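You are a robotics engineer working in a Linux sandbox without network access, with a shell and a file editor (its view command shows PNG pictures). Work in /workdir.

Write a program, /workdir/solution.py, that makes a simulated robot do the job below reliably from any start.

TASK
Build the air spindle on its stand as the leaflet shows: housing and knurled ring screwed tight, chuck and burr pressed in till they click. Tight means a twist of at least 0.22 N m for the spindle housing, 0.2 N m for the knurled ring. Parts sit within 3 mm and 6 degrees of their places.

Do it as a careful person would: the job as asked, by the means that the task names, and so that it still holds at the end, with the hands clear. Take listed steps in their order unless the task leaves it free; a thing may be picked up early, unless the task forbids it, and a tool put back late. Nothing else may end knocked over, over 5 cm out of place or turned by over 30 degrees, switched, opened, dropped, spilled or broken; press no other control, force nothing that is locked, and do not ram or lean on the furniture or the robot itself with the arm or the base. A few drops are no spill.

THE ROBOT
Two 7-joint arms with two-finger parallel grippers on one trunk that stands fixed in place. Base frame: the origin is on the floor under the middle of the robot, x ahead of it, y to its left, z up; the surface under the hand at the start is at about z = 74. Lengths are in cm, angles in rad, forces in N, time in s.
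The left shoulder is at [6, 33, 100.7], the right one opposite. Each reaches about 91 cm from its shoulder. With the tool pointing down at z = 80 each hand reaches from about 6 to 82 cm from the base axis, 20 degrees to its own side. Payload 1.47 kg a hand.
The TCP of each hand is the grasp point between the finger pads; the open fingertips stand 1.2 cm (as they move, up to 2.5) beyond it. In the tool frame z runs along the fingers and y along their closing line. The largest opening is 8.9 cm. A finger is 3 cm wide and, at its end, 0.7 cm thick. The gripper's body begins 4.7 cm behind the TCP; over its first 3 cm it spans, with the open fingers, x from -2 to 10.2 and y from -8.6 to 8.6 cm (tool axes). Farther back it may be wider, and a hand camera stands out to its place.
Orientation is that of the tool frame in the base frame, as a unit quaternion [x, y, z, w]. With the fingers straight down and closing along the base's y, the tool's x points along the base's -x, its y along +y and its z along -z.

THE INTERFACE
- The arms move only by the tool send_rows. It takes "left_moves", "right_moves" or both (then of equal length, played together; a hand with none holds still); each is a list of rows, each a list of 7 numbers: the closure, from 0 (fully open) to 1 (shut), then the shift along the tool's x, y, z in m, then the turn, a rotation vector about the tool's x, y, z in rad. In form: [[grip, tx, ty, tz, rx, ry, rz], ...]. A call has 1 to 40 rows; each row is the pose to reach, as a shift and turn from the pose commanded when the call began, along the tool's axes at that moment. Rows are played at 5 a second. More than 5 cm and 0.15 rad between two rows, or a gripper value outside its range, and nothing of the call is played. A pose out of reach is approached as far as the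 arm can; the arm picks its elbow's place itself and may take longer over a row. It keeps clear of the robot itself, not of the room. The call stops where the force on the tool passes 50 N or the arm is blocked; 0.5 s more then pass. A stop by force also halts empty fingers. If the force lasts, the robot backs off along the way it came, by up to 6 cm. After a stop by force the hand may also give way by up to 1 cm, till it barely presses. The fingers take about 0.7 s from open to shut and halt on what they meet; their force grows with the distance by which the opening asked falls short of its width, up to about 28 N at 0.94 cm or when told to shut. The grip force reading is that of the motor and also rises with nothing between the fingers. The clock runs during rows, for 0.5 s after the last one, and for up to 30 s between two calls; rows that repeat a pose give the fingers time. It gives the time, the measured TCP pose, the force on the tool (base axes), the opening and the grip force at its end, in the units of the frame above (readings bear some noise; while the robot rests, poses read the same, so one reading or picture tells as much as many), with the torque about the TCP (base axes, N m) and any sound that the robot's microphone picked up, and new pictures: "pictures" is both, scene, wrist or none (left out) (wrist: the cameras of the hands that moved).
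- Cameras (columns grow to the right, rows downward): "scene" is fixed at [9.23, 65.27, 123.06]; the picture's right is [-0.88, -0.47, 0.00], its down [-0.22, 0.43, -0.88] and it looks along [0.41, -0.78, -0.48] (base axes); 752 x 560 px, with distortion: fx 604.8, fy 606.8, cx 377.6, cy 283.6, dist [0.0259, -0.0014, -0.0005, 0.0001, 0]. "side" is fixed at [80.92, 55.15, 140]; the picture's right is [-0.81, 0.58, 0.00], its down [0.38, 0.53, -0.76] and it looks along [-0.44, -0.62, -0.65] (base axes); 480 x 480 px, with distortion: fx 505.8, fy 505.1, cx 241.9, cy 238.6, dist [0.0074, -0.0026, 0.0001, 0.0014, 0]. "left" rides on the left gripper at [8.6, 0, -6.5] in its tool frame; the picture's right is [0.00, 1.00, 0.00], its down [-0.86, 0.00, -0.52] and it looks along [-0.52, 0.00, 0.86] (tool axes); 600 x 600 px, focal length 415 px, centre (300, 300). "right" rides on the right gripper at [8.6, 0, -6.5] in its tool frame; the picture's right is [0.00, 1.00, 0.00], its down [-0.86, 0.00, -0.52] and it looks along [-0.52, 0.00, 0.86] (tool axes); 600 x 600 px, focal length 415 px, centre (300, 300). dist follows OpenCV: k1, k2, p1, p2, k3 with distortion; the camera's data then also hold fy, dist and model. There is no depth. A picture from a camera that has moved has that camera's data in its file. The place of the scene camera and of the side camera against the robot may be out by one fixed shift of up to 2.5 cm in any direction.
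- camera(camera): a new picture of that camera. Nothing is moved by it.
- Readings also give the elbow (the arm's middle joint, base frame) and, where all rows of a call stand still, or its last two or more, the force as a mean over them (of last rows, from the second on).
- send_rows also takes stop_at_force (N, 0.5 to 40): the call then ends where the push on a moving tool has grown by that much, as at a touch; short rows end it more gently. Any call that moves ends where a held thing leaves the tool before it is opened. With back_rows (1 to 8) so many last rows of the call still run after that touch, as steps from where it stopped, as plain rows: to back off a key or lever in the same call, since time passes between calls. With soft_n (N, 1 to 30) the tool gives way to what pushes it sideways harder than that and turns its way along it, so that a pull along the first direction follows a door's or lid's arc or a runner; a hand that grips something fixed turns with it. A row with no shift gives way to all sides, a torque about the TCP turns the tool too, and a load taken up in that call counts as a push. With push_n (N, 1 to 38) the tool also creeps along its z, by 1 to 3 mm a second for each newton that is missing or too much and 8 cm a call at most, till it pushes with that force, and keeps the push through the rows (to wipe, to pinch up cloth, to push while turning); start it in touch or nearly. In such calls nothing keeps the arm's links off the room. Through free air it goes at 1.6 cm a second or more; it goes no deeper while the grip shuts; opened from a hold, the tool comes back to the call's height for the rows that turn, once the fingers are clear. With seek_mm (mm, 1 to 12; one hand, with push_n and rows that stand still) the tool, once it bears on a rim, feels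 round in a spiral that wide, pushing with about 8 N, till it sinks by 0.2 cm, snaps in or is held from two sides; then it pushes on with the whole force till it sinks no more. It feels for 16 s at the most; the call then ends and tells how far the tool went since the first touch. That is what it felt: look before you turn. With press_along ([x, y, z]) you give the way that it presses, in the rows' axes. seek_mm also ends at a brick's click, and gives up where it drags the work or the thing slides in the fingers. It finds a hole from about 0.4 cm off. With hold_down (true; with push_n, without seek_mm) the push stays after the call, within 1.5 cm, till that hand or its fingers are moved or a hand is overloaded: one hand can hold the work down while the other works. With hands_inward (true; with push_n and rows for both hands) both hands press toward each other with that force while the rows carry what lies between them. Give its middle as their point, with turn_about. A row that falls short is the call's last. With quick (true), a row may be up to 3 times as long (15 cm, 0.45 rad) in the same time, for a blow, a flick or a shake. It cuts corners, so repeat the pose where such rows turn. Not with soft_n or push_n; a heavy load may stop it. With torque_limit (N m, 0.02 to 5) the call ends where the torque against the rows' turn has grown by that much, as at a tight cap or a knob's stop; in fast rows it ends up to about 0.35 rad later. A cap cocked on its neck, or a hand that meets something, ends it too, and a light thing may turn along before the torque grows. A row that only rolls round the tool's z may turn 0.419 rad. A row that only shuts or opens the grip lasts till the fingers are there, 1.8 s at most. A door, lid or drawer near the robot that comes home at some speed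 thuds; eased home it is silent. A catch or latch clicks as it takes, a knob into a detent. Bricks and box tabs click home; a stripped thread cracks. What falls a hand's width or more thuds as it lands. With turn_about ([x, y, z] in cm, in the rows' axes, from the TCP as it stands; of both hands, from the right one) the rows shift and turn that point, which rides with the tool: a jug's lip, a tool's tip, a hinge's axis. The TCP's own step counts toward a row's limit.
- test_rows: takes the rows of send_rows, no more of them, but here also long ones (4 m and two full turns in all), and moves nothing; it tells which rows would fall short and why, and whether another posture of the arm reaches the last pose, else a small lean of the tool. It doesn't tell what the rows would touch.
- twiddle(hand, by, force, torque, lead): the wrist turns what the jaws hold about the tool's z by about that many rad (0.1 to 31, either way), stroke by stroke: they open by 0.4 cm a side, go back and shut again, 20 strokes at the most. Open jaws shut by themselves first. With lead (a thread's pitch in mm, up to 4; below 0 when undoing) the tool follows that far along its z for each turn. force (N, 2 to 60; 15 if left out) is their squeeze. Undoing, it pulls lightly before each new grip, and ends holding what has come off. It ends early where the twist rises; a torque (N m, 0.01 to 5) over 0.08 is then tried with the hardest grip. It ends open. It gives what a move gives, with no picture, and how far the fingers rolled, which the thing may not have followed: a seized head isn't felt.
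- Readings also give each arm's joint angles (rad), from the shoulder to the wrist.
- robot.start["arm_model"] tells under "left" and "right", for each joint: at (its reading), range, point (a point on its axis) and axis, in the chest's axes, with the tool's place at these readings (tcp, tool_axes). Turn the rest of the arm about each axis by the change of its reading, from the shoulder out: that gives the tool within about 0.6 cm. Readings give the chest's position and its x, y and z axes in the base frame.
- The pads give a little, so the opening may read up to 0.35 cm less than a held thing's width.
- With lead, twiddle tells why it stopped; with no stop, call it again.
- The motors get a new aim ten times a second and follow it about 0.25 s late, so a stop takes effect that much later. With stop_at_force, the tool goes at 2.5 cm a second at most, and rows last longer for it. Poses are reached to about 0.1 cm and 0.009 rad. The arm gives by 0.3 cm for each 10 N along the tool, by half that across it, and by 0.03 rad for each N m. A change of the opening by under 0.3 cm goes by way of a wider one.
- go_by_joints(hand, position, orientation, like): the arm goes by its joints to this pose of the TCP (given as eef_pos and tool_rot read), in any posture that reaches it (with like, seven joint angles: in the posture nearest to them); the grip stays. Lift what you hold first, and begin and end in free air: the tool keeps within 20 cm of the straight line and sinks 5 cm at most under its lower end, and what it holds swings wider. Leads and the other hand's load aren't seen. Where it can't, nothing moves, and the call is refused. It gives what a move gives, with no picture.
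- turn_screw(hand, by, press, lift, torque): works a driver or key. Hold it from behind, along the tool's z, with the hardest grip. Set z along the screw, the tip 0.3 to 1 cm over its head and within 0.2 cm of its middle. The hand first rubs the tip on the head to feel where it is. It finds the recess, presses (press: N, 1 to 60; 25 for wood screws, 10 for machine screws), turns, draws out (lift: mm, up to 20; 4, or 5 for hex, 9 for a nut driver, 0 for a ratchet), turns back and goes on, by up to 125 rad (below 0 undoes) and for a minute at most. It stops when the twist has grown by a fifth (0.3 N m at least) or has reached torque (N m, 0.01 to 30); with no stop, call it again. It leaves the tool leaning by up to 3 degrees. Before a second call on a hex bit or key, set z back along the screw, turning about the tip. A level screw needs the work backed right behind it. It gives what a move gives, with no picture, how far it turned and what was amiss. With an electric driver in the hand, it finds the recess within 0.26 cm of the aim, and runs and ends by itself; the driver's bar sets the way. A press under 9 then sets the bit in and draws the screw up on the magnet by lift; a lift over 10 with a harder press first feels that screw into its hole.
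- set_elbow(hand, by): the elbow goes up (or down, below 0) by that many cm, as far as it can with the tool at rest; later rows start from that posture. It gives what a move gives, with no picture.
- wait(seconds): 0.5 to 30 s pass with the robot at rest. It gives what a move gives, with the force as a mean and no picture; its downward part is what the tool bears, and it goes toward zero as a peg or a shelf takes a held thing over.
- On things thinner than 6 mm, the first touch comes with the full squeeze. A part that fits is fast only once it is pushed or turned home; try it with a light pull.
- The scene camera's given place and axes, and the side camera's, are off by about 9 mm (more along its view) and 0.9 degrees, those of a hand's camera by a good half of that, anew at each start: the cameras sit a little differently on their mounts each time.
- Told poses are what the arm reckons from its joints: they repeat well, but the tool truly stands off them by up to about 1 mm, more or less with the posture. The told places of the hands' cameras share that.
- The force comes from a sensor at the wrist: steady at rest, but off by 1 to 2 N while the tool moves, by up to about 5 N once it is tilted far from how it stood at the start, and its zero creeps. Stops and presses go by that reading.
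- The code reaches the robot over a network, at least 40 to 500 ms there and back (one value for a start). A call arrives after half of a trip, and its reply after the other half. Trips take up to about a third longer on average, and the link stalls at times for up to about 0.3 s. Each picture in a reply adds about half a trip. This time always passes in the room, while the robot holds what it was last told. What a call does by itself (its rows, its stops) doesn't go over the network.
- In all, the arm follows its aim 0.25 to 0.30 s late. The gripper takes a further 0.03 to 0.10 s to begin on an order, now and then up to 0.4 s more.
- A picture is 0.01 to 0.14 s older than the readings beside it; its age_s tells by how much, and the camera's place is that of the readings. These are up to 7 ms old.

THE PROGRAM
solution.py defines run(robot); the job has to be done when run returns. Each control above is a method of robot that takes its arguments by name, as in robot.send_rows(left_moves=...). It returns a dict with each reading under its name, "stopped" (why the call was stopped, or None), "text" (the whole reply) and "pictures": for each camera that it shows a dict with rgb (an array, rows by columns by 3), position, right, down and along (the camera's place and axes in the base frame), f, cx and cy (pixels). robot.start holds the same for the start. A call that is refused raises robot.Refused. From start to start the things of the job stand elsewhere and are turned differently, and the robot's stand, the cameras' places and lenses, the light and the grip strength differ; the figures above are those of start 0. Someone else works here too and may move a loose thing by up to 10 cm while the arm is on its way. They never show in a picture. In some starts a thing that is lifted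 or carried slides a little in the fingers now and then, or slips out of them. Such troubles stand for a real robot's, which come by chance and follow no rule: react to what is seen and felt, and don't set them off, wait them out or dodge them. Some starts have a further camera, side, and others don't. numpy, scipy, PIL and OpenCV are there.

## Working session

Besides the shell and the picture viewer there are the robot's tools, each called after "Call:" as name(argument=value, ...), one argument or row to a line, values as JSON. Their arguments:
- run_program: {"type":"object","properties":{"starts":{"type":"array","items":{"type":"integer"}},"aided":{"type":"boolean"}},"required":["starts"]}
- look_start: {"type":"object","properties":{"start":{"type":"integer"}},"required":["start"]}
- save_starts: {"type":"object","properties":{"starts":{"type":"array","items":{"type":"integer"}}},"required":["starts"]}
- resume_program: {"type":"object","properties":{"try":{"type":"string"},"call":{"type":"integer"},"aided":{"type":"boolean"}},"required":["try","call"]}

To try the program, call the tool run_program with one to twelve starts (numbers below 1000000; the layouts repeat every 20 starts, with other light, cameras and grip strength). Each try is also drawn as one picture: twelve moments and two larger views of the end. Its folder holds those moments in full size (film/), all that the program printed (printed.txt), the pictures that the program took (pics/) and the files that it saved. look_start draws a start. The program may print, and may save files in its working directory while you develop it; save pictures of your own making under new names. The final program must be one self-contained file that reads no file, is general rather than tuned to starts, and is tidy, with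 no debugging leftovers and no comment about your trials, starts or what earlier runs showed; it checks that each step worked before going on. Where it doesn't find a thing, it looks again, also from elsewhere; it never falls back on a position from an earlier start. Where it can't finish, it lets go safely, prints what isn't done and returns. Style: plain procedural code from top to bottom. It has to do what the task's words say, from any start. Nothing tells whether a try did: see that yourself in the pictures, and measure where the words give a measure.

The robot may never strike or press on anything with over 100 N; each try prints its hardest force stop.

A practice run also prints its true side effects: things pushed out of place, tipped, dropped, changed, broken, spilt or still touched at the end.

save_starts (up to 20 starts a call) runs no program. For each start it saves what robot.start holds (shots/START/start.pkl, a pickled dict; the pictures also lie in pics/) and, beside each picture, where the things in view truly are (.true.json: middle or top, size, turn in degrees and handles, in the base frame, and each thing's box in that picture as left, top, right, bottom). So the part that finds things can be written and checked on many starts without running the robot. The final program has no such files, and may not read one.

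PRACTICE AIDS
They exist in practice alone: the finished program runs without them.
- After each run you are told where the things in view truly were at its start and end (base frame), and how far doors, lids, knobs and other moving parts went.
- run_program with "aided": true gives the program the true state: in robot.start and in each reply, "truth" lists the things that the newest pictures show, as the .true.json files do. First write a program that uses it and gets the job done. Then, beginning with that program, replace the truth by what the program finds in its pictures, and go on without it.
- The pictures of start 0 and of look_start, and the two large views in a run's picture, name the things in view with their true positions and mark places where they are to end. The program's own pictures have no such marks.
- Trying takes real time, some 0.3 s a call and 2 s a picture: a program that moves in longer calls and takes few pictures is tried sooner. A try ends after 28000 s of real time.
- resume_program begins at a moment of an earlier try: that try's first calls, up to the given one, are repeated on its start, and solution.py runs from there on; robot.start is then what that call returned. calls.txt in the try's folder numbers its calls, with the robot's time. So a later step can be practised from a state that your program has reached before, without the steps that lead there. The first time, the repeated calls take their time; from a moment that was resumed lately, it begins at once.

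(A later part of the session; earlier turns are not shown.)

```bash
cd /workdir && cat src/80_build.py src/90_run.py
```

```text
# ---------------------------------------------------------------- building parts in

def top_of_work():
    return max(thing["pose"][2, 3] + length_of(thing["kind"]) for thing in fixtures[1:2] + built)


def built_rotor():
    return next(thing for thing in built if thing["kind"] == "rotor")


def open_seats():
    """The poses that the next part can have when it is home."""
    kind, home = STEPS[len(built)][:2]
    middle = at_height(fixtures[0]["pose"], BENCH_Z + home)
    if kind == "piston":
        seats = [middle @ frame(pos=(x, y, 0)) for x, y in PISTON_BORES]
    elif kind == "vane":
        seats = [at_height(built_rotor()["pose"], BENCH_Z + home) @ frame(turn("z", yaw)) @ frame(pos=(VANE_CIRCLE, 0, 0))
                 for yaw in range(0, 360, 90)]
    elif kind == "rotor":
        # The slots are set so that the wrist on the vanes' side can turn to all four.
        vanes = np.mean([middle_of(thing)[1] for thing in loose + lost if thing["kind"] == "vane"])
        heading = arm_heading("left" if vanes > 0 else "right", frame(DOWN, middle[:3, 3]))
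        seats = [frame(turn("z", heading + 45), middle[:3, 3])]
    else:
        seats = [middle]
    return [seat for seat in seats
            if not any(thing["kind"] == kind and norm(thing["pose"][:3, 3] - seat[:3, 3]) < 0.8 for thing in built)]


def nearest_seat(pose):
    return min(open_seats(), key=lambda seat: norm(seat[:2, 3] - pose[:2, 3]))


def plan_setting(hand, load):
    """The pose of the part, just above the work, from which this hand can set it in; None if it cannot."""
    kind, stand = load["kind"], fixtures[0]["pose"][:3, 3]
    points, options = obstacles(stand, 28, fixtures[:3] + built), []
    for seat in open_seats():
        for yaw in range(0, 360, {"vane": 180, "piston": 90, "rotor": 90}.get(kind, 30)):
            above = at_height(seat, top_of_work() + headroom(kind)) @ frame(turn("z", yaw))
            pose = above @ inverse(load["grip"])
            if reachable(hand, pose) and (kind != "vane" or norm(pose[:2, 3] - stand[:2]) > VANE_CIRCLE + 0.75):
                room = clearance(shifted(pose, z=seat[2, 3] - above[2, 3]), GRIPS[kind][0] + 1, points)
                turning = abs(roll_of(hand, pose) - roll_of(hand, tool[hand]))
                options.append((3 * max(0, 2 - room) ** 2 + turning / 200, above))
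    return min(options, key=lambda option: option[0])[1] if options else None


def locate_work(view, newcomers):
    """Bring the stand and what is built on it into line with the picture; the newcomers may hide some of it."""
    showing = [thing for thing in built if thing["kind"] != "vane"][-4:]
    others = fixtures + loose + built + newcomers
    motion, share = correction(fixtures[:2] + showing, [view], (0.5, 0.5, 0, 0, 0, 0), (8, 5, 3, 2), others)
    dbg("  work", motion[:2, 3], "%.2f" % share)
    if len(built) > 6:
        upper = [dict(thing, pose=motion @ thing["pose"]) for thing in showing[-3:]]
        finer, _ = correction(upper, [view], (0.05, 0.05, 0, 0, 0, 0), (3, 2, 2), upper + newcomers)
        dbg("  top", finer[:2, 3], "%.2f" % _)
        motion = finer @ motion
    for thing in fixtures[:3] + built:
        thing["pose"] = motion @ thing["pose"]


def count_built(views, newcomers):
    """How many parts are still built in, by the topmost one that the pictures show in its place."""
    count = len(built)
    while count and built[count - 1]["kind"] not in SCREWED + CLICKED + ("piston",):
        top = next(thing for thing in reversed(built[:count]) if thing["kind"] != "vane")
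        others = [thing for thing in fixtures + loose + built[:count] + newcomers if thing is not top]
        outlines = [project(view, seen_outline(top, camera_of(view)[:3, 3], others, 0.12)[:, :3]) for view in views]
        shares = [refine(top, [view], (0.2, 0.2, 0.03, 0, 0, 0), (6, 4, 2), others)["share"]
                  for view, outline in zip(views, outlines) if sample(view["free"], outline, False).sum() > 100]
        if max(shares, default=1) > 0.3:
            break
        dbg("GONE", built[count - 1]["kind"], "from the work", shares)
        count -= 1
    return count


def check_work(views):
    """Count as lost the parts that have been knocked off the work."""
    count = count_built(views, [])
    lost.extend(built[count:])
    del built[count:]


def aim(robot, hand):
    """From a picture, the pose of the tool in which the held part would be home; None if the work is amiss."""
    view = look(robot, hand)
    follow_grip(hand, view)
    part = in_hand(hand)
    locate_work(view, [part])
    review(view)
    if count_built([view], [part]) < len(built):
        return None
    if part["kind"] == "vane":
        rotor = built_rotor()
        seen = with_slots(rotor, view, [thing for thing in built if thing is not rotor] + [part])
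        dbg("  slots", seen["pose"][:3, 3] - rotor["pose"][:3, 3], "%.1f %.2f" % (yaw_of(seen["pose"]), seen["share"]))
        offset = seen["pose"][:3, 3] - rotor["pose"][:3, 3]
        rotor["pose"] = frame(seen["pose"][:3, :3], rotor["pose"][:3, 3])
        seat = shifted(nearest_seat(part["pose"]), *offset)
        yaw = 180 * round((yaw_of(part["pose"]) - yaw_of(seat)) / 180)
    else:
        seat = nearest_seat(part["pose"])
        yaw = yaw_of(part["pose"]) - yaw_of(seat)
    return seat @ frame(turn("z", yaw)) @ inverse(held[hand]["grip"])


def lower_in(robot, hand):
    """Lower the held part into its seat, feeling round where it bears on a rim. Tells whether it went in."""
    kind, home, rest, face = STEPS[len(built)]
    touching, seeking, spiral = FEELING.get(kind, (6, 10, 2))
    hover = tool[hand][2, 3]
    for attempt in range(5):
        pose = aim(robot, hand)
        if not attempt and bottom_of(in_hand(hand)) < top_of_work() + 0.2:
            raise Trouble(f"the {kind} has slid down in the fingers")
        if pose is None:
            return False
        level = max(pose[2, 3] + rest - home, pose[2, 3] + BENCH_Z + face - lowest_of(pose, gap_of(hand))[0])
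        above = at_height(pose, tool[hand][2, 3] - 0.15)
        way = steps_to(tool[hand], above, 0.3) + [above] + steps_to(above, at_height(pose, level - 0.35), 0.3)
        dbg("  err", pose[:2, 3] - tool[hand][:2, 3])
        feel(robot, hand, way, touching)
        dbg("TOUCH", kind, "%.2f" % (tool[hand][2, 3] - level), tool[hand][:2, 3] - pose[:2, 3])
        before = np.inf
        while level + 0.13 < tool[hand][2, 3] < before - 0.15 and same_width(hand):
            before = tool[hand][2, 3]
            press_down(robot, hand, seeking, 2, seek_mm=spiral + min(attempt, 2) * (kind != "burr"))
            dbg("SEEK", kind, "%.2f" % (tool[hand][2, 3] - level), tool[hand][:2, 3] - pose[:2, 3])
        if not same_width(hand):
            raise Trouble(f"the {kind} has slipped")
        beside = tool[hand][2, 3] < pose[2, 3] - 0.5 and not clicked()
        if tool[hand][2, 3] < level + 0.22 + 0.04 * attempt and not beside:
            return True
        check(move(robot, hand, at_height(tool[hand], hover if beside or kind == "burr" else tool[hand][2, 3] + 0.9), 0.5))
    return False


def screw_tight(robot, hand):
    """Turn the part that rests on its thread till the twist at the wrist shows that it is tight."""
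    part = in_hand(hand)
    x, _, z = held[hand]["grip"][:3, 3] - inverse(top_hold(part["kind"]))[:3, 3]
    if abs(x) > 0.12 or abs(z) > 0.2 or held[hand]["grip"][2, 2] > -0.9995:
        release(robot, hand)
        resting = at_height(fixtures[0]["pose"], BENCH_Z + STEPS[len(built)][2])
        check(move(robot, hand, resting @ top_hold(part["kind"], yaw_of(tool[hand]) - yaw_of(resting)), 0.3))
    held.pop(hand, None)
    for _ in range(5):
        reply = note(robot.twiddle(hand=hand, by=30, force=25, torque=TIGHT, lead=THREAD_PITCH_MM))
        closure[hand] = 1 - gap_of(hand) / OPEN_GAP
        if reply["stopped"]:
            return "torque asked for" in reply["stopped"]
    return False


def press_home(robot, hand):
    """Push on the part till it clicks. If it had clicked before, it shows that by withstanding a light pull."""
    for force in (12, 22, 34):
        press_down(robot, hand, force, 8)
        if clicked():
            break
    press_down(robot, hand, 1, 5)
    fast = clicked()
    if not fast:
        fast = feel(robot, hand, steps_to(tool[hand], shifted(tool[hand], z=0.5), 0.1), 4)
        press_down(robot, hand, 14, 8)
        press_down(robot, hand, 1, 5)
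    release(robot, hand)
    return clicked() or (fast and not sounds)


def seen_in_seat(views, near):
    """The next part as the pictures show it in or over the seat that is near a pose, and whether it is home."""
    kind, others = STEPS[len(built)][0], fixtures + built
    locate_work(views[-1], [dict(kind=kind, pose=nearest_seat(near))])
    home = dict(kind=kind, pose=nearest_seat(near))
    raised = sweep(home, views, grid(0.05, 0.05, np.arange(0.5, 3.0, 0.05)), others)
    low = max((refine(start, views, (0.06, 0.06, 0, 0, 0, 0), (4, 3, 2))
               for start in (home, sweep(home, views, grid(0.15, 0.03), others))), key=lambda thing: thing["share"])
    high = refine(raised, views, (0.06, 0.06, 0.1, 0, 0, 0), (4, 3, 2))
    # An empty slot or bore has the outline of its part, so there the colour must decide.
    weight = 0.8 if kind in ("vane", "piston") else 0.5
    for thing in (low, high):
        thing["score"] = thing["share"] * (1 - weight + weight * max(presence(thing, view, others) for view in views))
    dbg("SEEN", kind, ["%.2f/%.2f" % (t["pose"][2, 3] - home["pose"][2, 3], t["score"]) for t in (low, high)])
    if high["score"] > low["score"] + 0.12 and high["pose"][2, 3] > home["pose"][2, 3] + (0.6 if kind == "vane" else 0.35):
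        return dict(high, home=False)
    return dict(home, score=max(low["score"], high["score"] - 0.12), home=True)


def inspect(robot, hand, near):
    """Draw the hand back and look at the part that it has left."""
    kind, home = STEPS[len(built)][:2]
    top = max(top_of_work(), BENCH_Z + home + length_of(kind))
    clear = shifted(tool[hand], z=max(2.5, top + 1.5 - lowest_of(tool[hand], gap_of(hand))[0]))
    aside = steps_to(clear, clear @ frame(pos=(-4, 4, -1)), 2.0) if kind == "vane" else []
    check(play(robot, hand, steps_to(tool[hand], clear, 1.2) + [clear] + aside))
    return seen_in_seat([look(robot, hand)], near)


def tamp(robot, hand, pose):
    """Press with the fingertips on a part that has stuck where the tool let go of it."""
    above = at_height(pose, tool[hand][2, 3] + 1)
    check(move(robot, hand, above, 2.0))
    set_gap(robot, hand, GRIPS[STEPS[len(built)][0]][0] - 1.3)
    feel(robot, hand, steps_to(above, pose, 0.3), 10)


def rests_in_seat(part):
    """Whether the part is already where it is screwed or pressed home from."""
    _, home, rest, _ = STEPS[len(built)]
    x, y, z = part["pose"][:3, 3] - fixtures[0]["pose"][:3, 3]
    return upright(part) and np.hypot(x, y) < 0.3 and home - 0.3 < z < rest + 0.2


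def bring_in(robot, hand, above):
    """Carry the held part to the work and lower it into its seat."""
    kind = held[hand]["kind"]
    park(robot, other_hand(hand))
    travel(robot, hand, above @ inverse(held[hand]["grip"]))
    if not lower_in(robot, hand):
        if kind == "chuck":
            # Its ends look alike, but only one fits the spindle.
            held[hand].update(style="foot", grip=inverse(tool[hand]) @ turned_over(in_hand(hand))["pose"])
        else:
            put_down(robot, hand)
            check_work([look_down_on(robot, hand, *fixtures[0]["pose"][:2, 3] + aside, 33) for aside in (-4, 5)])
        raise Trouble(f"the {kind} does not go in")


def set_in(robot, hand, above):
    """Set the held part in, make it fast and check it."""
    kind, _, _, face = STEPS[len(built)]
    sounds.clear()
    if kind not in SCREWED + CLICKED or not rests_in_seat(in_hand(hand)):
        bring_in(robot, hand, above)
    fast, left_at = False, tool[hand]
    if kind in SCREWED:
        fast = screw_tight(robot, hand)
    elif kind in CLICKED:
        fast = press_home(robot, hand)
    else:
        release(robot, hand)
    seen = inspect(robot, hand, above)
    if face and seen["score"] > LIKELY and not seen["home"]:
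        tamp(robot, hand, left_at)
        seen = inspect(robot, hand, above)
    if fast and (seen["home"] or clicked()):
        built.append(dict(seen, pose=nearest_seat(above)))
    elif seen["score"] < LIKELY:
        lost.append(seen)
        raise Trouble(f"the {kind} is not seen in its place")
    elif not take_stock(seen):
        raise Trouble(f"the {kind} is not home")


def take_stock(seen):
    """Count a part that rests in its seat as built if it needs nothing more, else as loose. Tells if it is built."""
    done = seen["home"] and seen["kind"] not in SCREWED + CLICKED
    (built if done else loose).append(seen)
    return done


# ---------------------------------------------------------------- the job

def advance(robot, troubles):
    """Do the next thing that brings the job forward."""
    kind = STEPS[len(built)][0]
    at_hand = any(thing["kind"] == kind for thing in loose)
    wanted = [thing for thing in lost if "sought" not in thing or (thing["kind"] == kind and not at_hand)]
    if not fixtures:
        survey(robot, 3 * (troubles % 3))
    elif held:
        hand, load = next(iter(held.items()))
        style = load["style"] if load["kind"] == kind else None
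        if style == "top" and (above := plan_setting(hand, load)) is not None:
            set_in(robot, hand, above)
        elif style == "foot" and can_set(other_hand(hand), kind) and plan_passing(hand, load)[0] > 0:
            pass_over(robot, hand)
        else:
            put_down(robot, hand)
    elif wanted:
        wanted[0]["sought"] = True
        search(robot, wanted[0])
        lost[:] = [thing for thing in lost if thing is not wanted[0]]
    else:
        pick(robot, kind)


def note_slips(robot):
    """What has left the fingers is lost and gets time to come to rest; what has turned in them is to be put down."""
    for hand in list(held):
        if not holding(hand):
            dbg("DROPPED", held[hand]["kind"], tool[hand][:3, 3])
            lost.append(in_hand(hand))
            del held[hand]
            note(robot.wait(seconds=2))
        elif not same_width(hand):
            dbg("NOTE width changed", held[hand]["width"], gap_of(hand))
            held[hand].update(style="pinch", width=gap_of(hand))


def clear_away(robot):
    """Put down what is still held and take both hands away from the work."""
    for hand in sorted(HANDS, key=lambda hand: abs(tool[hand][1, 3])):
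        try:
            if hand in held:
                put_down(robot, hand)
            park(robot, hand)
        except (Trouble, robot.Refused) as trouble:
            print(f"The {hand} hand could not be cleared away: {trouble}")


def run(robot):
    robot = Spy(robot)  # dbg(
    note(robot.start)
    resume(robot)  # dbg(
    troubles = turns = 0
    while len(built) < len(STEPS) and troubles < 10 and turns < 45 and readings["time_s"] < 6000:
        done = len(built)
        snap(robot, str(robot.n))  # dbg(
        try:
            advance(robot, troubles)
        except (Trouble, robot.Refused) as trouble:
            print(f"Setback at the {STEPS[done][0]}: {trouble}")
            dbg("TROUBLE", trouble)
            troubles += 1
            note(robot.wait(seconds=0.5))
        note_slips(robot)
        turns += 1
        if len(built) > done:
            troubles = turns = 0
            barred.clear()
    clear_away(robot)
    if len(built) < len(STEPS):
        print("Not built in: " + ", ".join(step[0] for step in STEPS[len(built):]))
    else:
        print("The spindle is built.")
```

```bash
cd /workdir && cat src/20_edges.py src/30_shapes.py
```

```text
# ---------------------------------------------------------------- poses and cameras

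def frame(rot=None, pos=(0, 0, 0)):
    """A pose as a 4 x 4 matrix."""
    pose = np.eye(4)
    if rot is not None:
        pose[:3, :3] = rot
    pose[:3, 3] = pos
    return pose


def turn(axis, degrees):
    return Rotation.from_euler(axis, degrees, degrees=True).as_matrix()


def nudge(six):
    """The pose of a shift (three numbers) and a rotation vector (three more)."""
    return frame(cv2.Rodrigues(np.asarray(six[3:6], float))[0], six[:3])


def inverse(pose):
    return frame(pose[:3, :3].T, -pose[:3, :3].T @ pose[:3, 3])


def apply(pose, points):
    return np.asarray(points, float) @ pose[:3, :3].T + pose[:3, 3]


def shifted(pose, x=0.0, y=0.0, z=0.0):
    return frame(pose[:3, :3], pose[:3, 3] + (x, y, z))


def at_height(pose, z):
    return shifted(pose, z=z - pose[2, 3])


def rotvec(rot):
    return Rotation.from_matrix(rot[:3, :3]).as_rotvec()


def unit(vector):
    return np.asarray(vector, float) / np.maximum(norm(vector, axis=-1, keepdims=True), 1e-9)


def wrap(degrees, period=360.0):
    return (degrees + period / 2) % period - period / 2


def pixels(view, points):
    """Where points given in the camera's frame fall in the picture."""
    return view["f"] * points[..., :2] / np.maximum(points[..., 2:], 0.5) + view["centre"]


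def camera_of(view):
    return view["tool"] @ MOUNT @ nudge(mount_error[view["hand"]])


def project(view, points):
    return pixels(view, apply(inverse(camera_of(view)), points))


def on_level(view, uv, z):
    """The points at height z that are seen at the pixels uv."""
    camera = camera_of(view)
    flat = (np.asarray(uv, float) - view["centre"]) / view["f"]
    rays = np.concatenate([flat, np.ones_like(flat[..., :1])], -1) @ camera[:3, :3].T
    return camera[:3, 3] + rays * (z - camera[2, 3]) / np.minimum(rays[..., 2:], -0.05)


def sample(image, uv, smooth=True):
    """The image's values at an array of pixels; zero outside it."""
    grid = np.asarray(uv, np.float32)
    flat = grid if grid.ndim == 3 else grid.reshape(1, -1, 2)
    if flat.size == 0:
        return np.zeros(grid.shape[:-1] + image.shape[2:], image.dtype)
    values = cv2.remap(image, flat, None, cv2.INTER_LINEAR if smooth else cv2.INTER_NEAREST)
    return values.reshape(grid.shape[:-1] + image.shape[2:])


# ---------------------------------------------------------------- fitting outlines to pictures
# An outline is an array with a point and its tangent in each row.

def circle(radius, z, x=0.0, y=0.0, step=0.12):
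    angle = np.linspace(0, 2 * np.pi, int(np.clip(2 * np.pi * radius / step, 20, 96)), endpoint=False)
    cos, sin = np.cos(angle), np.sin(angle)
    return np.stack([x + radius * cos, y + radius * sin, z + 0 * cos, -sin, cos, 0 * cos], 1)


def line(start, end, step=0.12):
    start, end = np.asarray(start, float), np.asarray(end, float)
    count = int(np.clip(norm(end - start) / step, 1, 60))
    share = (np.arange(count)[:, None] + 0.5) / count
    return np.hstack([start + share * (end - start), np.tile(unit(end - start), (count, 1))])


def edges_across(view, uv, normals, reach):
    """Offsets and strengths of the three strongest edges along each normal, within reach pixels."""
    steps = np.arange(-np.ceil(reach) - 2, np.ceil(reach) + 2.1, 1.0)
    along = normals[:, ::-1] * (1, -1)
    colour = sum(sample(view["image"], (uv + k * along)[:, None] + steps[:, None] * normals[:, None])
                 for k in (-1.0, 0.0, 1.0)) / 3
    slope = norm(colour[:, 2:] - colour[:, :-2], axis=2)
    before, middle, after = slope[:, :-2], slope[:, 1:-1], slope[:, 2:]
    strength = np.where((middle >= before) & (middle > after), middle, 0.0)
    offset = steps[2:-2] + np.clip(0.5 * (after - before) / np.maximum(2 * middle - before - after, 1e-6), -0.5, 0.5)
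    best = np.argsort(-strength, axis=1)[:, :3]
    return np.take_along_axis(offset, best, 1), np.take_along_axis(strength, best, 1)


def trace(sight, values):
    """The outline's points that the picture can show: in the object's frame, as pixels, and their normals."""
    view, outline, place, mask = sight
    pose = place(values)
    points = outline(inverse(pose)[:3, 3])
    uv = pixels(view, apply(pose, points[:, :3]))
    normals = unit(pixels(view, apply(pose, points[:, :3] + 0.01 * points[:, 3:])) - uv)[:, ::-1] * (1, -1)
    shown = sample(mask, uv, False) > 0
    return points[shown, :3], uv[shown], normals[shown]


def fit(sights, values, spread, reaches):
    """Adjust the values till the outlines lie on the pictures' edges.

    A sight is (view, outline, place, mask): outline(eye) gives what is visible from a point of the object's
    frame, place(values) the object's pose in the camera's frame, and mask the pixels that may be used.
    Gives the values and, for each sight, the share of its outline that met an edge.
    """
    prior = np.array(values, float)
    values, spread = prior.copy(), np.asarray(spread, float)
    shares = np.zeros(len(sights))
    for reach in reaches:
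        slopes, offsets, strengths, owners = [], [], [], []
        for number, sight in enumerate(sights):
            view, _, place, _ = sight
            points, uv, normals = trace(sight, values)
            if len(points) < 8:
                continue
            moved = [pixels(view, apply(place(values + step), points)) for step in 1e-4 * np.eye(len(values))]
            slopes.append(((np.array(moved) - uv) * normals).sum(2).T / 1e-4)
            offset, strength = edges_across(view, uv, normals, reach)
            offsets.append(offset)
            strengths.append(strength / view["edge_floor"])
            owners.append(np.full(len(points), number))
        if not slopes:
            return values, np.zeros(len(sights))
        slopes, offsets, strengths, owners = map(np.concatenate, (slopes, offsets, strengths, owners))
        trust = np.where(strengths > 1, strengths / (strengths + 3), 0.0)
        change, rows = np.zeros(len(values)), np.arange(len(slopes))
        for width in np.geomspace(reach * 0.8, max(0.25 * reach, 0.6), 5):
            misses = offsets - (slopes @ change)[:, None]
            weights = trust / (1 + (misses / width) ** 2) ** 2
            choice = weights.argmax(1)
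            weight = weights[rows, choice] / (2 * width) ** 2
            change = np.linalg.solve(slopes.T @ (weight[:, None] * slopes) + np.diag(spread ** -2),
                                     slopes.T @ (weight * offsets[rows, choice]) + (prior - values) / spread ** 2)
        values += change
        met = ((np.abs(offsets - (slopes @ change)[:, None]) < 1.0) & (strengths > 1)).any(1)
        shares = np.bincount(owners, met, len(sights)) / np.maximum(np.bincount(owners, None, len(sights)), 1)
    return values, shares


# ---------------------------------------------------------------- shapes of things
# A thing is a dict with its kind and its pose. The origin lies in the middle of its foot, with z upward.

def box_corners(low, high):
    return np.array([(x, y, z) for x in (low[0], high[0]) for y in (low[1], high[1]) for z in (low[2], high[2])], float)


def bounds(kind):
    shape = SHAPES[kind]
    if "size" in shape:
        x, y, z = shape["size"]
        return np.array([-x / 2, -y / 2, 0]), np.array([x / 2, y / 2, z])
    radius, top = np.max(shape["profile"], axis=0)
    return np.array([-radius, -radius, 0]), np.array([radius, radius, top])


def length_of(kind):
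    return bounds(kind)[1][2]


def radius_of(kind):
    return bounds(kind)[1][0]


def middle_of(thing):
    return apply(thing["pose"], (0, 0, length_of(thing["kind"]) / 2))


def bottom_of(thing):
    return apply(thing["pose"], skin_of(thing["kind"], 0.45))[:, 2].min()


def top_of(thing):
    return apply(thing["pose"], skin_of(thing["kind"], 0.45))[:, 2].max()


@functools.cache
def section_of(kind):
    """The section of a round part, drawn at 100 pixels a centimetre and a little too thin."""
    image = np.zeros((1100, 400), np.uint8)
    cv2.fillPoly(image, [np.int32(np.array(SHAPES[kind]["profile"]) * 100 + (0, 50))], 1)
    return cv2.erode(image, np.ones((5, 5), np.uint8))


def inside(kind, points):
    if "size" in SHAPES[kind]:
        low, high = bounds(kind)
        margin = ROUNDING * (kind == "vane") + 0.005
        return ((points > low + margin) & (points < high - margin)).all(-1)
    place = np.stack([np.hypot(points[..., 0], points[..., 1]) * 100, points[..., 2] * 100 + 50], -1)
    return sample(section_of(kind), place, False) > 0


def hidden(kind, points, eye):
    """Which of the points the thing hides from the eye, all in the thing's frame."""
    rays = unit(eye - points).astype(np.float32)
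    return inside(kind, points.astype(np.float32)[:, None] + rays[:, None] * RAY_STEPS).any(1)


@functools.cache
def rims_of(kind, step):
    """The edges of a thing that are the same from all sides."""
    shape = SHAPES[kind]
    if "size" in shape:
        corners = box_corners(*bounds(kind))
        rounded = corners - (kind == "vane") * np.sign(corners - corners.mean(0)) * ROUNDING
        rims = [line(*(rounded if a ^ b == 2 else corners)[[a, b]], step / 3 if kind == "vane" and a ^ b == 2 else step)
                for a in range(8) for b in range(a) if a ^ b in (1, 2, 4)]
    else:
        rims = [circle(radius, z, step=step) for radius, z in shape["profile"] if radius > 0]
    if kind == "base":
        rims += [circle(0.473, 4.9, x, y, step) for x, y in PISTON_BORES]
    if kind == "slots":
        slot = np.array([(1.67, 0.2, 4.67), (0.67, 0.2, 4.67), (0.67, -0.2, 4.67), (1.67, -0.2, 4.67)])
        rims += [line(*slot[k:k + 2] @ turn("z", yaw), 0.04) for k in range(3) for yaw in range(0, 360, 90)]
    return np.vstack(rims)


def outline_of(kind, eye, step=0.12):
    """The rims and flanks of a thing that show from a point of its own frame."""
    pieces = [rims_of(kind, step)]
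    profile = SHAPES[kind].get("profile", [])
    bearing, distance = np.arctan2(eye[1], eye[0]), max(np.hypot(eye[0], eye[1]), 1e-6)
    for (r0, z0), (r1, z1) in zip(profile, profile[1:]):
        cosine = (r0 + (r1 - r0) / (z1 - z0) * (eye[2] - z0)) / distance if z1 - z0 > 0.15 else 1.0
        if abs(cosine) < 1:
            for angle in (bearing + np.arccos(cosine), bearing - np.arccos(cosine)):
                cos, sin = np.cos(angle), np.sin(angle)
                pieces.append(line((r0 * cos, r0 * sin, z0), (r1 * cos, r1 * sin, z1), step))
    points = np.vstack(pieces)
    return points[~hidden(kind, points[:, :3], eye)]


@functools.cache
def skin_of(kind, step):
    """Points all over the thing's surface."""
    shape = SHAPES[kind]
    if "size" in shape:
        low, high = bounds(kind)
        grid = np.stack(np.meshgrid(*[np.linspace(a, b, int(np.ceil((b - a) / step)) + 1)
                                      for a, b in zip(low, high)]), -1).reshape(-1, 3)
        return grid[~inside(kind, grid)]
    corners = np.array(shape["profile"], float)
    rings = [point for a, b in zip(corners, np.roll(corners, -1, 0)) if a[0] + b[0] > 0
             for point in np.linspace(a, b, int(np.ceil(norm(b - a) / step)), endpoint=False)]
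    return np.vstack([circle(radius, z, step=step)[:, :3] for radius, z in rings])


def lumps_of(kind):
    """Convex lumps, as clouds of points, that together cover the thing."""
    profile = SHAPES[kind].get("profile")
    if profile is None:
        return [box_corners(*bounds(kind))]
    return [np.vstack([circle(*a, step=0.5), circle(*b, step=0.5)])[:, :3]
            for a, b in zip(profile, profile[1:]) if b[1] - a[1] > 0.15]


def shadow(view, lumps, margin=0):
    """The pixels covered by convex lumps that are given in the base frame."""
    mask = np.zeros(view["image"].shape[:2], np.uint8)
    for lump in lumps:
        hull = cv2.convexHull(np.int32(np.clip(project(view, lump), -3000, 3000) * 8))
        cv2.fillConvexPoly(mask, hull, 1, shift=3)
        if margin:
            cv2.polylines(mask, [hull], True, 1, 2 * margin, shift=3)
    return mask


def shadow_of(view, things, margin=0):
    return shadow(view, [apply(thing["pose"], lump) for thing in things for lump in lumps_of(thing["kind"])], margin)


def tip_reach(gap):
    """How far the fingertips stand beyond the TCP: the fingers swing on parallel links."""
    return np.sqrt(5.5 ** 2 - (gap / 2 - 0.9) ** 2) - 3.0


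def finger_outline(gap):
    """The straight edges of both fingers that stand against the background in the hand's own camera."""
    edges = [((1.55, 0.27, -0.115), (1.55, 0.62, -0.115), 0.025), ((1.15, 0.011, -0.097), (-1.15, 0.011, -0.097), 0.09),
             ((-1.414, 0.011, -0.45), (-1.414, 0.011, -2.9), 0.1), ((1.649, 0.69, -0.4), (1.649, 0.69, -1.4), 0.07),
             ((0.845, 1.39, -1.6), (0.845, 1.39, -3.2), 0.09)]
    one = np.vstack([line(*edge) for edge in edges]) + (0, gap / 2, tip_reach(gap) - 0.1, 0, 0, 0)
    return np.vstack([one, one * (1, -1, 1, 1, -1, 1)])


def finger_lumps(gap):
    half, tip = gap / 2, tip_reach(gap)
    joint = box_corners((-1.6, half + 0.2, tip - 5.2), (1.6, half + 1.75, tip - 3.5))
    lumps = [box_corners((-1.45, half, tip - 3.9), (1.45, half + 0.2, tip - 0.1)),
             box_corners((-1.6, half + 0.2, tip - 3.9), (1.6, half + 0.7, tip)),
             box_corners((-0.9, half + 0.7, tip - 3.9), (0.9, half + 1.4, tip - 1.1)),
             np.vstack([joint, box_corners((-1.6, half + 2.6, -8.0), (1.6, half + 4.9, -6.4))])]
    return lumps + [lump * (1, -1, 1) for lump in lumps]
```

```bash
cd /workdir && cat src/40_find.py
```

```text
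# ---------------------------------------------------------------- finding things

def make_view(hand, picture, gap):
    """A hand camera's picture with what is drawn from it: edges, their directions and colours."""
    axes = Rotation.from_matrix(np.array([picture["right"], picture["down"], picture["along"]]).T).as_matrix()
    image = cv2.GaussianBlur(np.asarray(picture["rgb"], np.float32), (0, 0), 0.7)
    view = dict(hand=hand, gap=gap, image=image, f=picture["f"], centre=np.array([picture["cx"], picture["cy"]]) - 0.5,
                tool=frame(axes, picture["position"]) @ inverse(told_mount[hand]))
    dx, dy = cv2.Sobel(image, -1, 1, 0, scale=0.25), cv2.Sobel(image, -1, 0, 1, scale=0.25)
    xx, yy, xy = (cv2.transform(product, np.ones((1, 3))) for product in (dx * dx, dy * dy, dx * dy))
    view["edge_floor"] = 3.0 + 2.2 * np.sqrt(np.median((xx + yy)[::5, ::5]))
    grain = np.dstack([xx - yy, 2 * xy]) / (xx + yy + np.float32(2 * view["edge_floor"] ** 2))[..., None]
    view["grain"] = cv2.GaussianBlur(grain, (0, 0), 1.6)[::2, ::2].copy()
    view["whole"] = np.pad(np.ones(np.subtract(image.shape[:2], 8), np.uint8), 4)
    mask_fingers(view)

    logs = np.log(cv2.GaussianBlur(image, (0, 0), 0.7) + 8)
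    tint = cv2.transform(logs, np.array([[1, -1, 0], [0, 1, -1], [0.5, 0.3, 0.2]]))
    plain = tint[::4, ::4][((xx + yy < view["edge_floor"] ** 2) & (view["free"] > 0))[::4, ::4]]
    usual = bench_tint.get(hand, np.median(plain, axis=0))
    alike = plain[(np.abs(plain - usual) < (0.06, 0.07, 0.7)).all(1)]
    view["bench"] = np.median(alike, axis=0) if len(alike) > 500 else usual
    view["colours"] = np.zeros(image.shape[:2], np.uint16)
    for colour, ranges in [*COLOURS.items(), ("brass", GLARING_BRASS)]:
        low, high = np.array(ranges, float).T + view["bench"]
        view["colours"] |= (cv2.inRange(tint, low, high) > 0).astype(np.uint16) << list(COLOURS).index(colour)
    return view


def mask_fingers(view):
    view["free"] = view["whole"] & ~shadow(view, [apply(view["tool"], lump) for lump in finger_lumps(view["gap"])], 3)


def coloured(view, colour):
    return (view["colours"] >> list(COLOURS).index(colour)).astype(np.uint8) & view["free"]


def calibrate(hand, views):
    """Find how the hand's camera sits on its mount from where it sees the fingers."""
    def place(values):
        return inverse(MOUNT @ nudge(values))

    sights = [(view, lambda eye, gap=view["gap"]: finger_outline(gap), place, view["whole"]) for view in views]
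    shifts = np.mgrid[-1.8:1.81:0.15, -1.8:1.81:0.15, -2.6:2.61:0.2].reshape(3, -1).T
    contrast = 0
    for sight in sights[-2:]:
        points, _, normals = (array[::4] for array in trace(sight, np.zeros(6)))
        uv = pixels(sight[0], apply(inverse(MOUNT), points) - shifts[:, None])
        grey = np.minimum(sight[0]["image"].mean(2), 70)
        contrast = contrast + np.abs(sample(grey, uv + 4 * normals) - sample(grey, uv - 4 * normals)).mean(1)
    mount_error[hand], shares = fit(sights, [*shifts[contrast.argmax()], 0, 0, 0], [1, 1, 1, 0.02, 0.02, 0.02],
                                    (8, 5, 3, 2, 2))
    for view in views:
        mask_fingers(view)
    return shares.max() > 0.7


def in_the_way(thing, eye, others):
    """Those of the others that may hide some of the thing from the eye."""
    middle, found = middle_of(thing), []
    for other in others:
        if other is not thing and other["kind"] != "leaflet":
            ray = apply(inverse(other["pose"]), middle + np.linspace(0, 15, 16)[:, None] * unit(eye - middle))
            low, high = bounds(other["kind"])
            size = max(radius_of(thing["kind"]), length_of(thing["kind"]) / 2)
            if norm(ray - np.clip(ray, low, high), axis=1).min() < size:
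                found.append(other)
    return found


def seen_outline(thing, eye, others, step):
    """The thing's outline in the base frame, less what the others hide."""
    pose = thing["pose"]
    local = outline_of(thing["kind"], apply(inverse(pose), eye), step)
    points = np.hstack([apply(pose, local[:, :3]), local[:, 3:] @ pose[:3, :3].T])
    for other in in_the_way(thing, eye, others):
        back = inverse(other["pose"])
        points = points[~hidden(other["kind"], apply(back, points[:, :3]), apply(back, eye))]
    return points


def spacing(view, thing):
    return 0.12 if norm(camera_of(view)[:3, 3] - middle_of(thing)) < 24 or radius_of(thing["kind"]) < 1 else 0.3


def correction(things, views, spread, reaches, others):
    """The motion that takes the things, all together, onto the pictures' edges, and the share of their outline that met one.

    spread tells how far they may shift along the base's axes, and turn about them through the first one's middle.
    """
    pivot = frame(pos=middle_of(things[0]))
    sights = []
    for view in views:
        camera = camera_of(view)
        outline = np.vstack([seen_outline(thing, camera[:3, 3], others, spacing(view, thing)) for thing in things])
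        sights.append((view, lambda eye, outline=outline - (*pivot[:3, 3], 0, 0, 0): outline,
                       lambda values, base=inverse(camera) @ pivot: base @ nudge(values), view["free"]))
    values, shares = fit(sights, np.zeros(6), np.maximum(spread, 1e-5), reaches)
    return pivot @ nudge(values) @ inverse(pivot), shares.mean()


def refine(thing, views, spread, reaches=(5, 3, 2), others=None):
    motion, share = correction([thing], views, spread, reaches, fixtures + loose + built if others is None else others)
    return dict(thing, pose=motion @ thing["pose"], share=share)


def sweep(thing, views, shifts, others=(), by_colour=0.0):
    """The thing at that one of the shifts where its outline runs best along the pictures' edges.

    by_colour is the weight that is given to its colour filling the outline.
    """
    total = np.zeros(len(shifts))
    for view in views:
        points = seen_outline(thing, camera_of(view)[:3, 3], others, spacing(view, thing))
        points = points[::len(points) // 120 + 1]
        if len(points):
            nx, ny = unit(project(view, points[:, :3] + 0.01 * points[:, 3:]) - project(view, points[:, :3])).T
            uv = project(view, points[:, :3] + shifts[:, None])
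            along = (sample(view["grain"], uv / 2) * np.stack([ny * ny - nx * nx, -2 * nx * ny], 1)).sum(2)
            total += (along * sample(view["free"], uv, False)).mean(1)
        if by_colour:
            scattered = np.random.default_rng(0).choice(skin_of(thing["kind"], 0.3), 40)
            uv = project(view, apply(thing["pose"], scattered) + shifts[:, None])
            total += by_colour * sample(coloured(view, SHAPES[thing["kind"]]["colour"]), uv, False).mean(1)
    return dict(thing, pose=shifted(thing["pose"], *shifts[total.argmax()]), score=total.max() / len(views))


def grid(reach, step, heights=(0.0,)):
    side = np.arange(-reach, reach + step / 2, step)
    return np.stack(np.meshgrid(side, side, heights), -1).reshape(-1, 3)


def colour_match(thing, views):
    """From 0 to 1: how well the thing's colour fills its place in the pictures and ends there."""
    matches = []
    for view in views:
        body, colour = shadow_of(view, [thing]), coloured(view, SHAPES[thing["kind"]]["colour"])
        around = shadow_of(view, [thing], 6) & ~shadow_of(view, [thing], 3) & view["free"]
        filled = cv2.countNonZero(body & colour) / max(cv2.countNonZero(body & view["free"]), 1)
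        spilt = cv2.countNonZero(around & colour) / max(cv2.countNonZero(around), 1)
        matches.append(min(1.0, filled / SHAPES[thing["kind"]].get("filled", 0.6)) * (1 - spilt))
    return np.mean(matches)


def presence(thing, view, others):
    """From 0 to 1: how much of what the others leave in sight of the thing has its colour."""
    eye = camera_of(view)[:3, 3]
    points = apply(thing["pose"], skin_of(thing["kind"], min(0.4, radius_of(thing["kind"]) / 6)))
    for other in [thing] + in_the_way(thing, eye, others):
        back = inverse(other["pose"])
        points = points[~hidden(other["kind"], apply(back, points), apply(back, eye))]
    uv = project(view, points)
    filled = sample(coloured(view, SHAPES[thing["kind"]]["colour"]), uv, False).sum()
    return min(1.0, filled / max(sample(view["free"], uv, False).sum(), 5) / SHAPES[thing["kind"]].get("filled", 0.6))


def views_of(point, views, count=2):
    """The views that show the point best."""
    around = np.asarray(point) + grid(1.5, 1.5)
    usable = [view for view in views if sample(view["free"], project(view, around), False).all()]

    def badness(view):
        eye = camera_of(view)[:3, 3]
        tall = [thing for thing in loose + built if length_of(thing["kind"]) > 4 and norm(middle_of(thing) - point) > 3]
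        covered = sum(hidden(thing["kind"], apply(inverse(thing["pose"]), around),
                             apply(inverse(thing["pose"]), eye)).mean() for thing in tall)
        return norm(eye - point) + 100 * covered

    usable.sort(key=badness)
    return [view for view in usable[:count] if badness(view) < badness(usable[0]) + 30]


@functools.cache
def resting_poses(kind):
    """The poses in which the thing can rest on the bench, its middle over the origin; the upright ones first."""
    if "size" in SHAPES[kind]:
        leans = [np.eye(3)] + [turn("x", 90), turn("y", 90)] * (kind in COUNTS)
        rots = [turn("z", yaw) @ lean for lean in leans for yaw in range(0, 180, 10)]
    else:
        half = np.array(SHAPES[kind]["profile"], np.float32) - (0, length_of(kind) / 2)
        hull = cv2.convexHull(np.float32(np.vstack([half, half * (-1, 1)])))[:, 0]
        rots, yaws = [np.eye(3)], range(0, 180 if kind in REVERSIBLE else 360, 15 if length_of(kind) < 4 else 10)
        for a, b in zip(hull, np.roll(hull, -1, 0)):
            foot = a + (b - a) * -(a @ (b - a)) / ((b - a) @ (b - a))
            tilt = np.degrees(np.arctan2(foot[0], -foot[1]))
            if norm(b - a) > 1.4 and (foot - a) @ (b - foot) > 0:
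                if 5 < tilt < 175:
                    rots += [turn("z", yaw) @ turn("y", tilt) for yaw in yaws]
                elif abs(tilt) >= 175 and kind not in REVERSIBLE:
                    rots.append(turn("y", 180))
    return on_bench(kind, rots)


@functools.cache
def leaning_poses(kind):
    """Poses in which the thing may lean on something, in all directions, its middle over the origin."""
    tilts = range(15, 91 if kind in REVERSIBLE else 166, 15)
    return on_bench(kind, [turn("z", yaw) @ turn("y", tilt) @ turn("z", spin) for tilt in tilts
                           for yaw in np.linspace(0, 360, int(4 + 18 * np.sin(np.radians(tilt))), endpoint=False)
                           for spin in ((0, 90) if kind == "vane" else (0,))])


def on_bench(kind, rots):
    middle = np.array([0, 0, length_of(kind) / 2])
    return [frame(rot, (0, 0, -((skin_of(kind, 0.3) - middle) @ rot[2]).min()) - rot @ middle) for rot in rots]


def upright(thing):
    return thing["pose"][2, 2] > 0.97


def levels_near(point, margin):
    """The heights of the bench and of the flat tops of the fixtures, the work and low parts at a place."""
    levels = {BENCH_Z}
    for thing in fixtures + built + [part for part in loose if length_of(part["kind"]) < 3]:
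        high, profile = bounds(thing["kind"])[1], SHAPES[thing["kind"]].get("profile")
        local = apply(inverse(thing["pose"]), point)[:2]
        if upright(thing) and high[0] > 1 and (np.abs(local) < high[:2] + margin).all():
            tops = [high[2]] if profile is None else [
                z0 for (r0, z0), (r1, z1) in zip(profile, profile[1:])
                if abs(z1 - z0) < 0.05 and r1 < r0 and r1 - margin < norm(local) < r0 + margin]
            levels |= {round(thing["pose"][2, 3] + top, 1) for top in tops}
    return levels


def spots_of(kind, views):
    """Patches of the kind's colour that nothing known explains, each as a place low on the bench and the way to the eye."""
    colour, spots = SHAPES[kind]["colour"], []
    known = [thing for thing in fixtures + loose + built
             if SHAPES[thing["kind"]]["colour"] == colour or thing["kind"] == "leaflet"]
    for view in views:
        _, labels, stats, _ = cv2.connectedComponentsWithStats(cv2.erode(coloured(view, "bench"), np.ones((5, 5))))
        bench = np.zeros_like(view["free"])
        if len(stats) > 1:
            widest = np.uint8(labels == 1 + stats[1:, cv2.CC_STAT_AREA].argmax())
            cv2.fillConvexPoly(bench, cv2.convexHull(cv2.findNonZero(widest)), 1)
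        mask = coloured(view, colour) & bench & ~shadow_of(view, known, 3)
        mask = cv2.morphologyEx(mask, cv2.MORPH_OPEN, np.ones((2, 2), np.uint8))
        mask = cv2.morphologyEx(mask, cv2.MORPH_CLOSE, np.ones((7, 7), np.uint8))
        _, _, stats, centres = cv2.connectedComponentsWithStats(mask)
        sides, eye = np.sort(np.subtract(*bounds(kind)[::-1])), camera_of(view)[:3, 3]
        for count, centre in zip(stats[1:, cv2.CC_STAT_AREA], centres[1:]):
            spot = on_level(view, centre, BENCH_Z + min(length_of(kind) / 2, radius_of(kind) * 1.5))
            area = count * (norm(eye - spot) / view["f"]) ** 2
            if 0.1 * sides[0] * sides[2] < area < 10 * sides[1] * sides[2] and norm(eye - spot) < 70:
                spots.append((abs(np.log(area / (0.8 * sides[1] * sides[2]))), spot, (eye - spot) / (eye - spot)[2]))
    apart = []
    for _, spot, ray in sorted(spots, key=lambda entry: entry[0]):
        if all(norm(spot - other) > 0.8 for other, _ in apart):
            apart.append((spot, ray))
    return apart[:8 + 3 * COUNTS.get(kind, 2)]


def judged(thing, views, spread, reaches=(4, 2)):
    thing = refine(thing, views, spread, reaches)
    match = presence(thing, views[0], fixtures) if in_rack(thing) else colour_match(thing, views)
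    return dict(thing, score=thing["share"] * match)


def best_at(kind, spot, poses, views, ray=(0, 0, 1), leeway=0.0, by_colour=0.0):
    """The likeliest of the poses for a thing of this kind near the spot, or on something higher up the ray.

    With leeway it may tilt by about so many radians.
    """
    reach = min(0.6 + 0.7 * max(radius_of(kind), length_of(kind) / 2), 2.8)
    levels = {BENCH_Z}
    if kind in COUNTS:
        levels |= {level for up in range(1, 17) for level in levels_near(spot + np.multiply(up, ray), 0.9)
                   if abs(level - BENCH_Z - up) < 0.8}
    tries = []
    for level in levels:
        shifts = grid(reach, 0.25 if leeway else 0.2 if reach > 1.5 else 0.15) + np.multiply(level - BENCH_Z, ray)
        things = [dict(kind=kind, pose=shifted(pose, *spot[:2], BENCH_Z), level=level) for pose in poses]
        tries += [sweep(thing, views, shifts, by_colour=by_colour) for thing in things]
    tries.sort(key=lambda thing: -thing["score"])
    tries = [thing for thing in tries[:12] if thing["level"] in levels_near(middle_of(thing), 0.3 + 10 * leeway)] or tries
    reversed_ones = [thing for thing in tries[3:] if thing["pose"][:3, 2] @ tries[0]["pose"][:3, 2] < -0.8]
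    spread = (1, 1, 0.03 + 5 * leeway if kind in COUNTS else 0.3, leeway, leeway, 0.2 * (len(poses) > 1))
    fits = [judged(thing, views, spread, (5, 3, 2)) for thing in tries[:6 if leeway else 3] + reversed_ones[:2]]
    return max(fits, key=lambda thing: merit(thing) - clashes(thing))


def clashes(thing):
    """Whether the thing would share its room with a known one, or lies where a closer look has shown none."""
    if any(thing["kind"] == other["kind"] and norm(middle_of(thing) - middle_of(other)) < 1 for other in mistaken):
        return thing["score"] < CERTAIN
    for other in fixtures + loose + built:
        apart = norm(middle_of(thing) - middle_of(other))
        if thing["kind"] == other["kind"] and apart < 1.8 * radius_of(thing["kind"]):
            return True
        if apart < 14 and not ("rack" in other["kind"] and in_rack(thing)):
            points = apply(inverse(other["pose"]) @ shifted(thing["pose"], z=0.12), skin_of(thing["kind"], 0.3))
            if inside(other["kind"], points).mean() > 0.1:
                return True
    return bottom_of(thing) < BENCH_Z - 0.6


def merit(thing):
    """A thing's score, with the benefit of the doubt for one that stands the right way up."""
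    return thing["score"] * (1.0 if upright(thing) else 0.8 if thing["pose"][2, 2] < -0.97 else 0.95)


def rack_places(kind):
    """The poses in which things of this kind stand in their rack."""
    rack, slots, height = RACK_SLOTS.get(kind, (None, (), 0))
    return [thing["pose"] @ frame(pos=(0, y, BENCH_Z + height - thing["pose"][2, 3]))
            for thing in fixtures if thing["kind"] == rack for y in slots]


def in_rack(thing):
    return any(norm(pose - thing["pose"]) < 0.6 for pose in rack_places(thing["kind"]))


def find(kind, count, views, known, least=LIKELY):
    """Add up to count things of this kind from the pictures to the known list."""
    def accept(score):
        for thing in sorted(candidates, key=merit, reverse=True):
            if len(found) < count and thing["score"] > score and not clashes(thing):
                found.append(thing)
                known.append(thing)

    found, candidates, spots = [], [], []
    for thing in [dict(kind=kind, pose=pose) for pose in rack_places(kind)]:
        if near := views_of(middle_of(thing), views):
            candidates.append(judged(thing, near, (0.1, 0.1, 0, 0, 0, 0)))
    accept(SURE)
    for standing in (True, False):
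        poses = [pose for pose in resting_poses(kind) if (pose[2, 2] > 0.99) == standing]
        if poses and len(found) < count and (standing or kind in COUNTS):
            spots = [(best_at(kind, spot, poses, near, ray), spot, near, ray)
                     for spot, ray in spots_of(kind, views) if (near := views_of(spot, views))]
            candidates += [entry[0] for entry in spots]
            accept(CERTAIN if standing and radius_of(kind) < 0.6 else CLEAR if kind in COUNTS else SURE)
    if len(found) < count and kind in COUNTS:
        spots = [entry for entry in spots if not any(entry[0] is thing for thing in found)]
        for _, spot, near, ray in spots[:2]:
            candidates.append(best_at(kind, spot, resting_poses(kind), near, ray, by_colour=0.4))
        for _, spot, near, ray in sorted(spots, key=lambda entry: -entry[0]["score"])[:2]:
            leaning = best_at(kind, spot, leaning_poses(kind), near, ray, 0.15)
            candidates.append(dict(leaning, score=leaning["score"] - 0.12))
    accept(least)
    return found


def forget(part):
    loose[:] = [thing for thing in loose if thing is not part]


def gone(thing, view):
    """Whether the picture shows bare bench where the thing should be."""
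    eye = camera_of(view)[:3, 3]
    corners = project(view, apply(thing["pose"], box_corners(*bounds(thing["kind"]))))
    if norm(eye - middle_of(thing)) > 45 or sample(view["whole"], corners, False).mean() < 0.7:
        return False
    others = in_the_way(thing, eye, fixtures + loose + built) + [in_hand(hand) for hand in held]
    body = shadow_of(view, [thing])
    shown = body & view["free"] & ~shadow_of(view, others, 2)
    if cv2.countNonZero(shown) < max(0.3 * cv2.countNonZero(body), 60):
        return False
    if cv2.countNonZero(shown & coloured(view, "bench")) < 0.4 * cv2.countNonZero(shown):
        return False
    return refine(sweep(thing, [view], grid(0.4, 0.1), others), [view], (0.1, 0.1, 0, 0, 0, 0), (3, 2))["share"] < 0.25


def review(view):
    """Follow up the loose parts that have left their places. Tells whether there were any."""
    moved = [thing for thing in loose if gone(thing, view)]
    for thing in moved:
        forget(thing)
        lost.append(thing)
        dbg("GONE", thing["kind"], middle_of(thing))
    return bool(moved)


def with_slots(rotor, view, others):
    """The rotor turned about its axis so that its x runs along one of the slots in the picture."""
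    turned = [dict(kind="slots", pose=rotor["pose"] @ frame(turn("z", yaw))) for yaw in range(-45, 45, 3)]
    best = max((sweep(thing, [view], grid(0.1, 0.1), others) for thing in turned), key=lambda thing: thing["score"])
    return dict(refine(best, [view], (0.1, 0.1, 0, 0, 0, 0.1), (4, 3, 2, 2), others), kind="rotor")


def find_leaflet(views, stand):
    """The leaflet leans back behind the stand: find its long lower edge first, then its ends along that."""
    best = dict(pose=shifted(stand, 22, 0, 0.2))
    for yaws, reach in ((np.arange(-25, 26), 9), (np.arange(-2, 2.1, 0.5), 2)):
        turned = [dict(kind="leaflet", pose=frame(turn("z", yaw_of(best["pose"]) + yaw) @ turn("y", 30), best["pose"][:3, 3]))
                  for yaw in yaws]
        ahead = np.outer(np.arange(-reach, reach, 0.15), (1, 0, 0))
        best = max((sweep(thing, views, ahead) for thing in turned), key=lambda thing: thing["score"])
        best = sweep(best, views, np.outer(np.arange(-24, 24, 0.15), best["pose"][:3, 1]))
    return best
```

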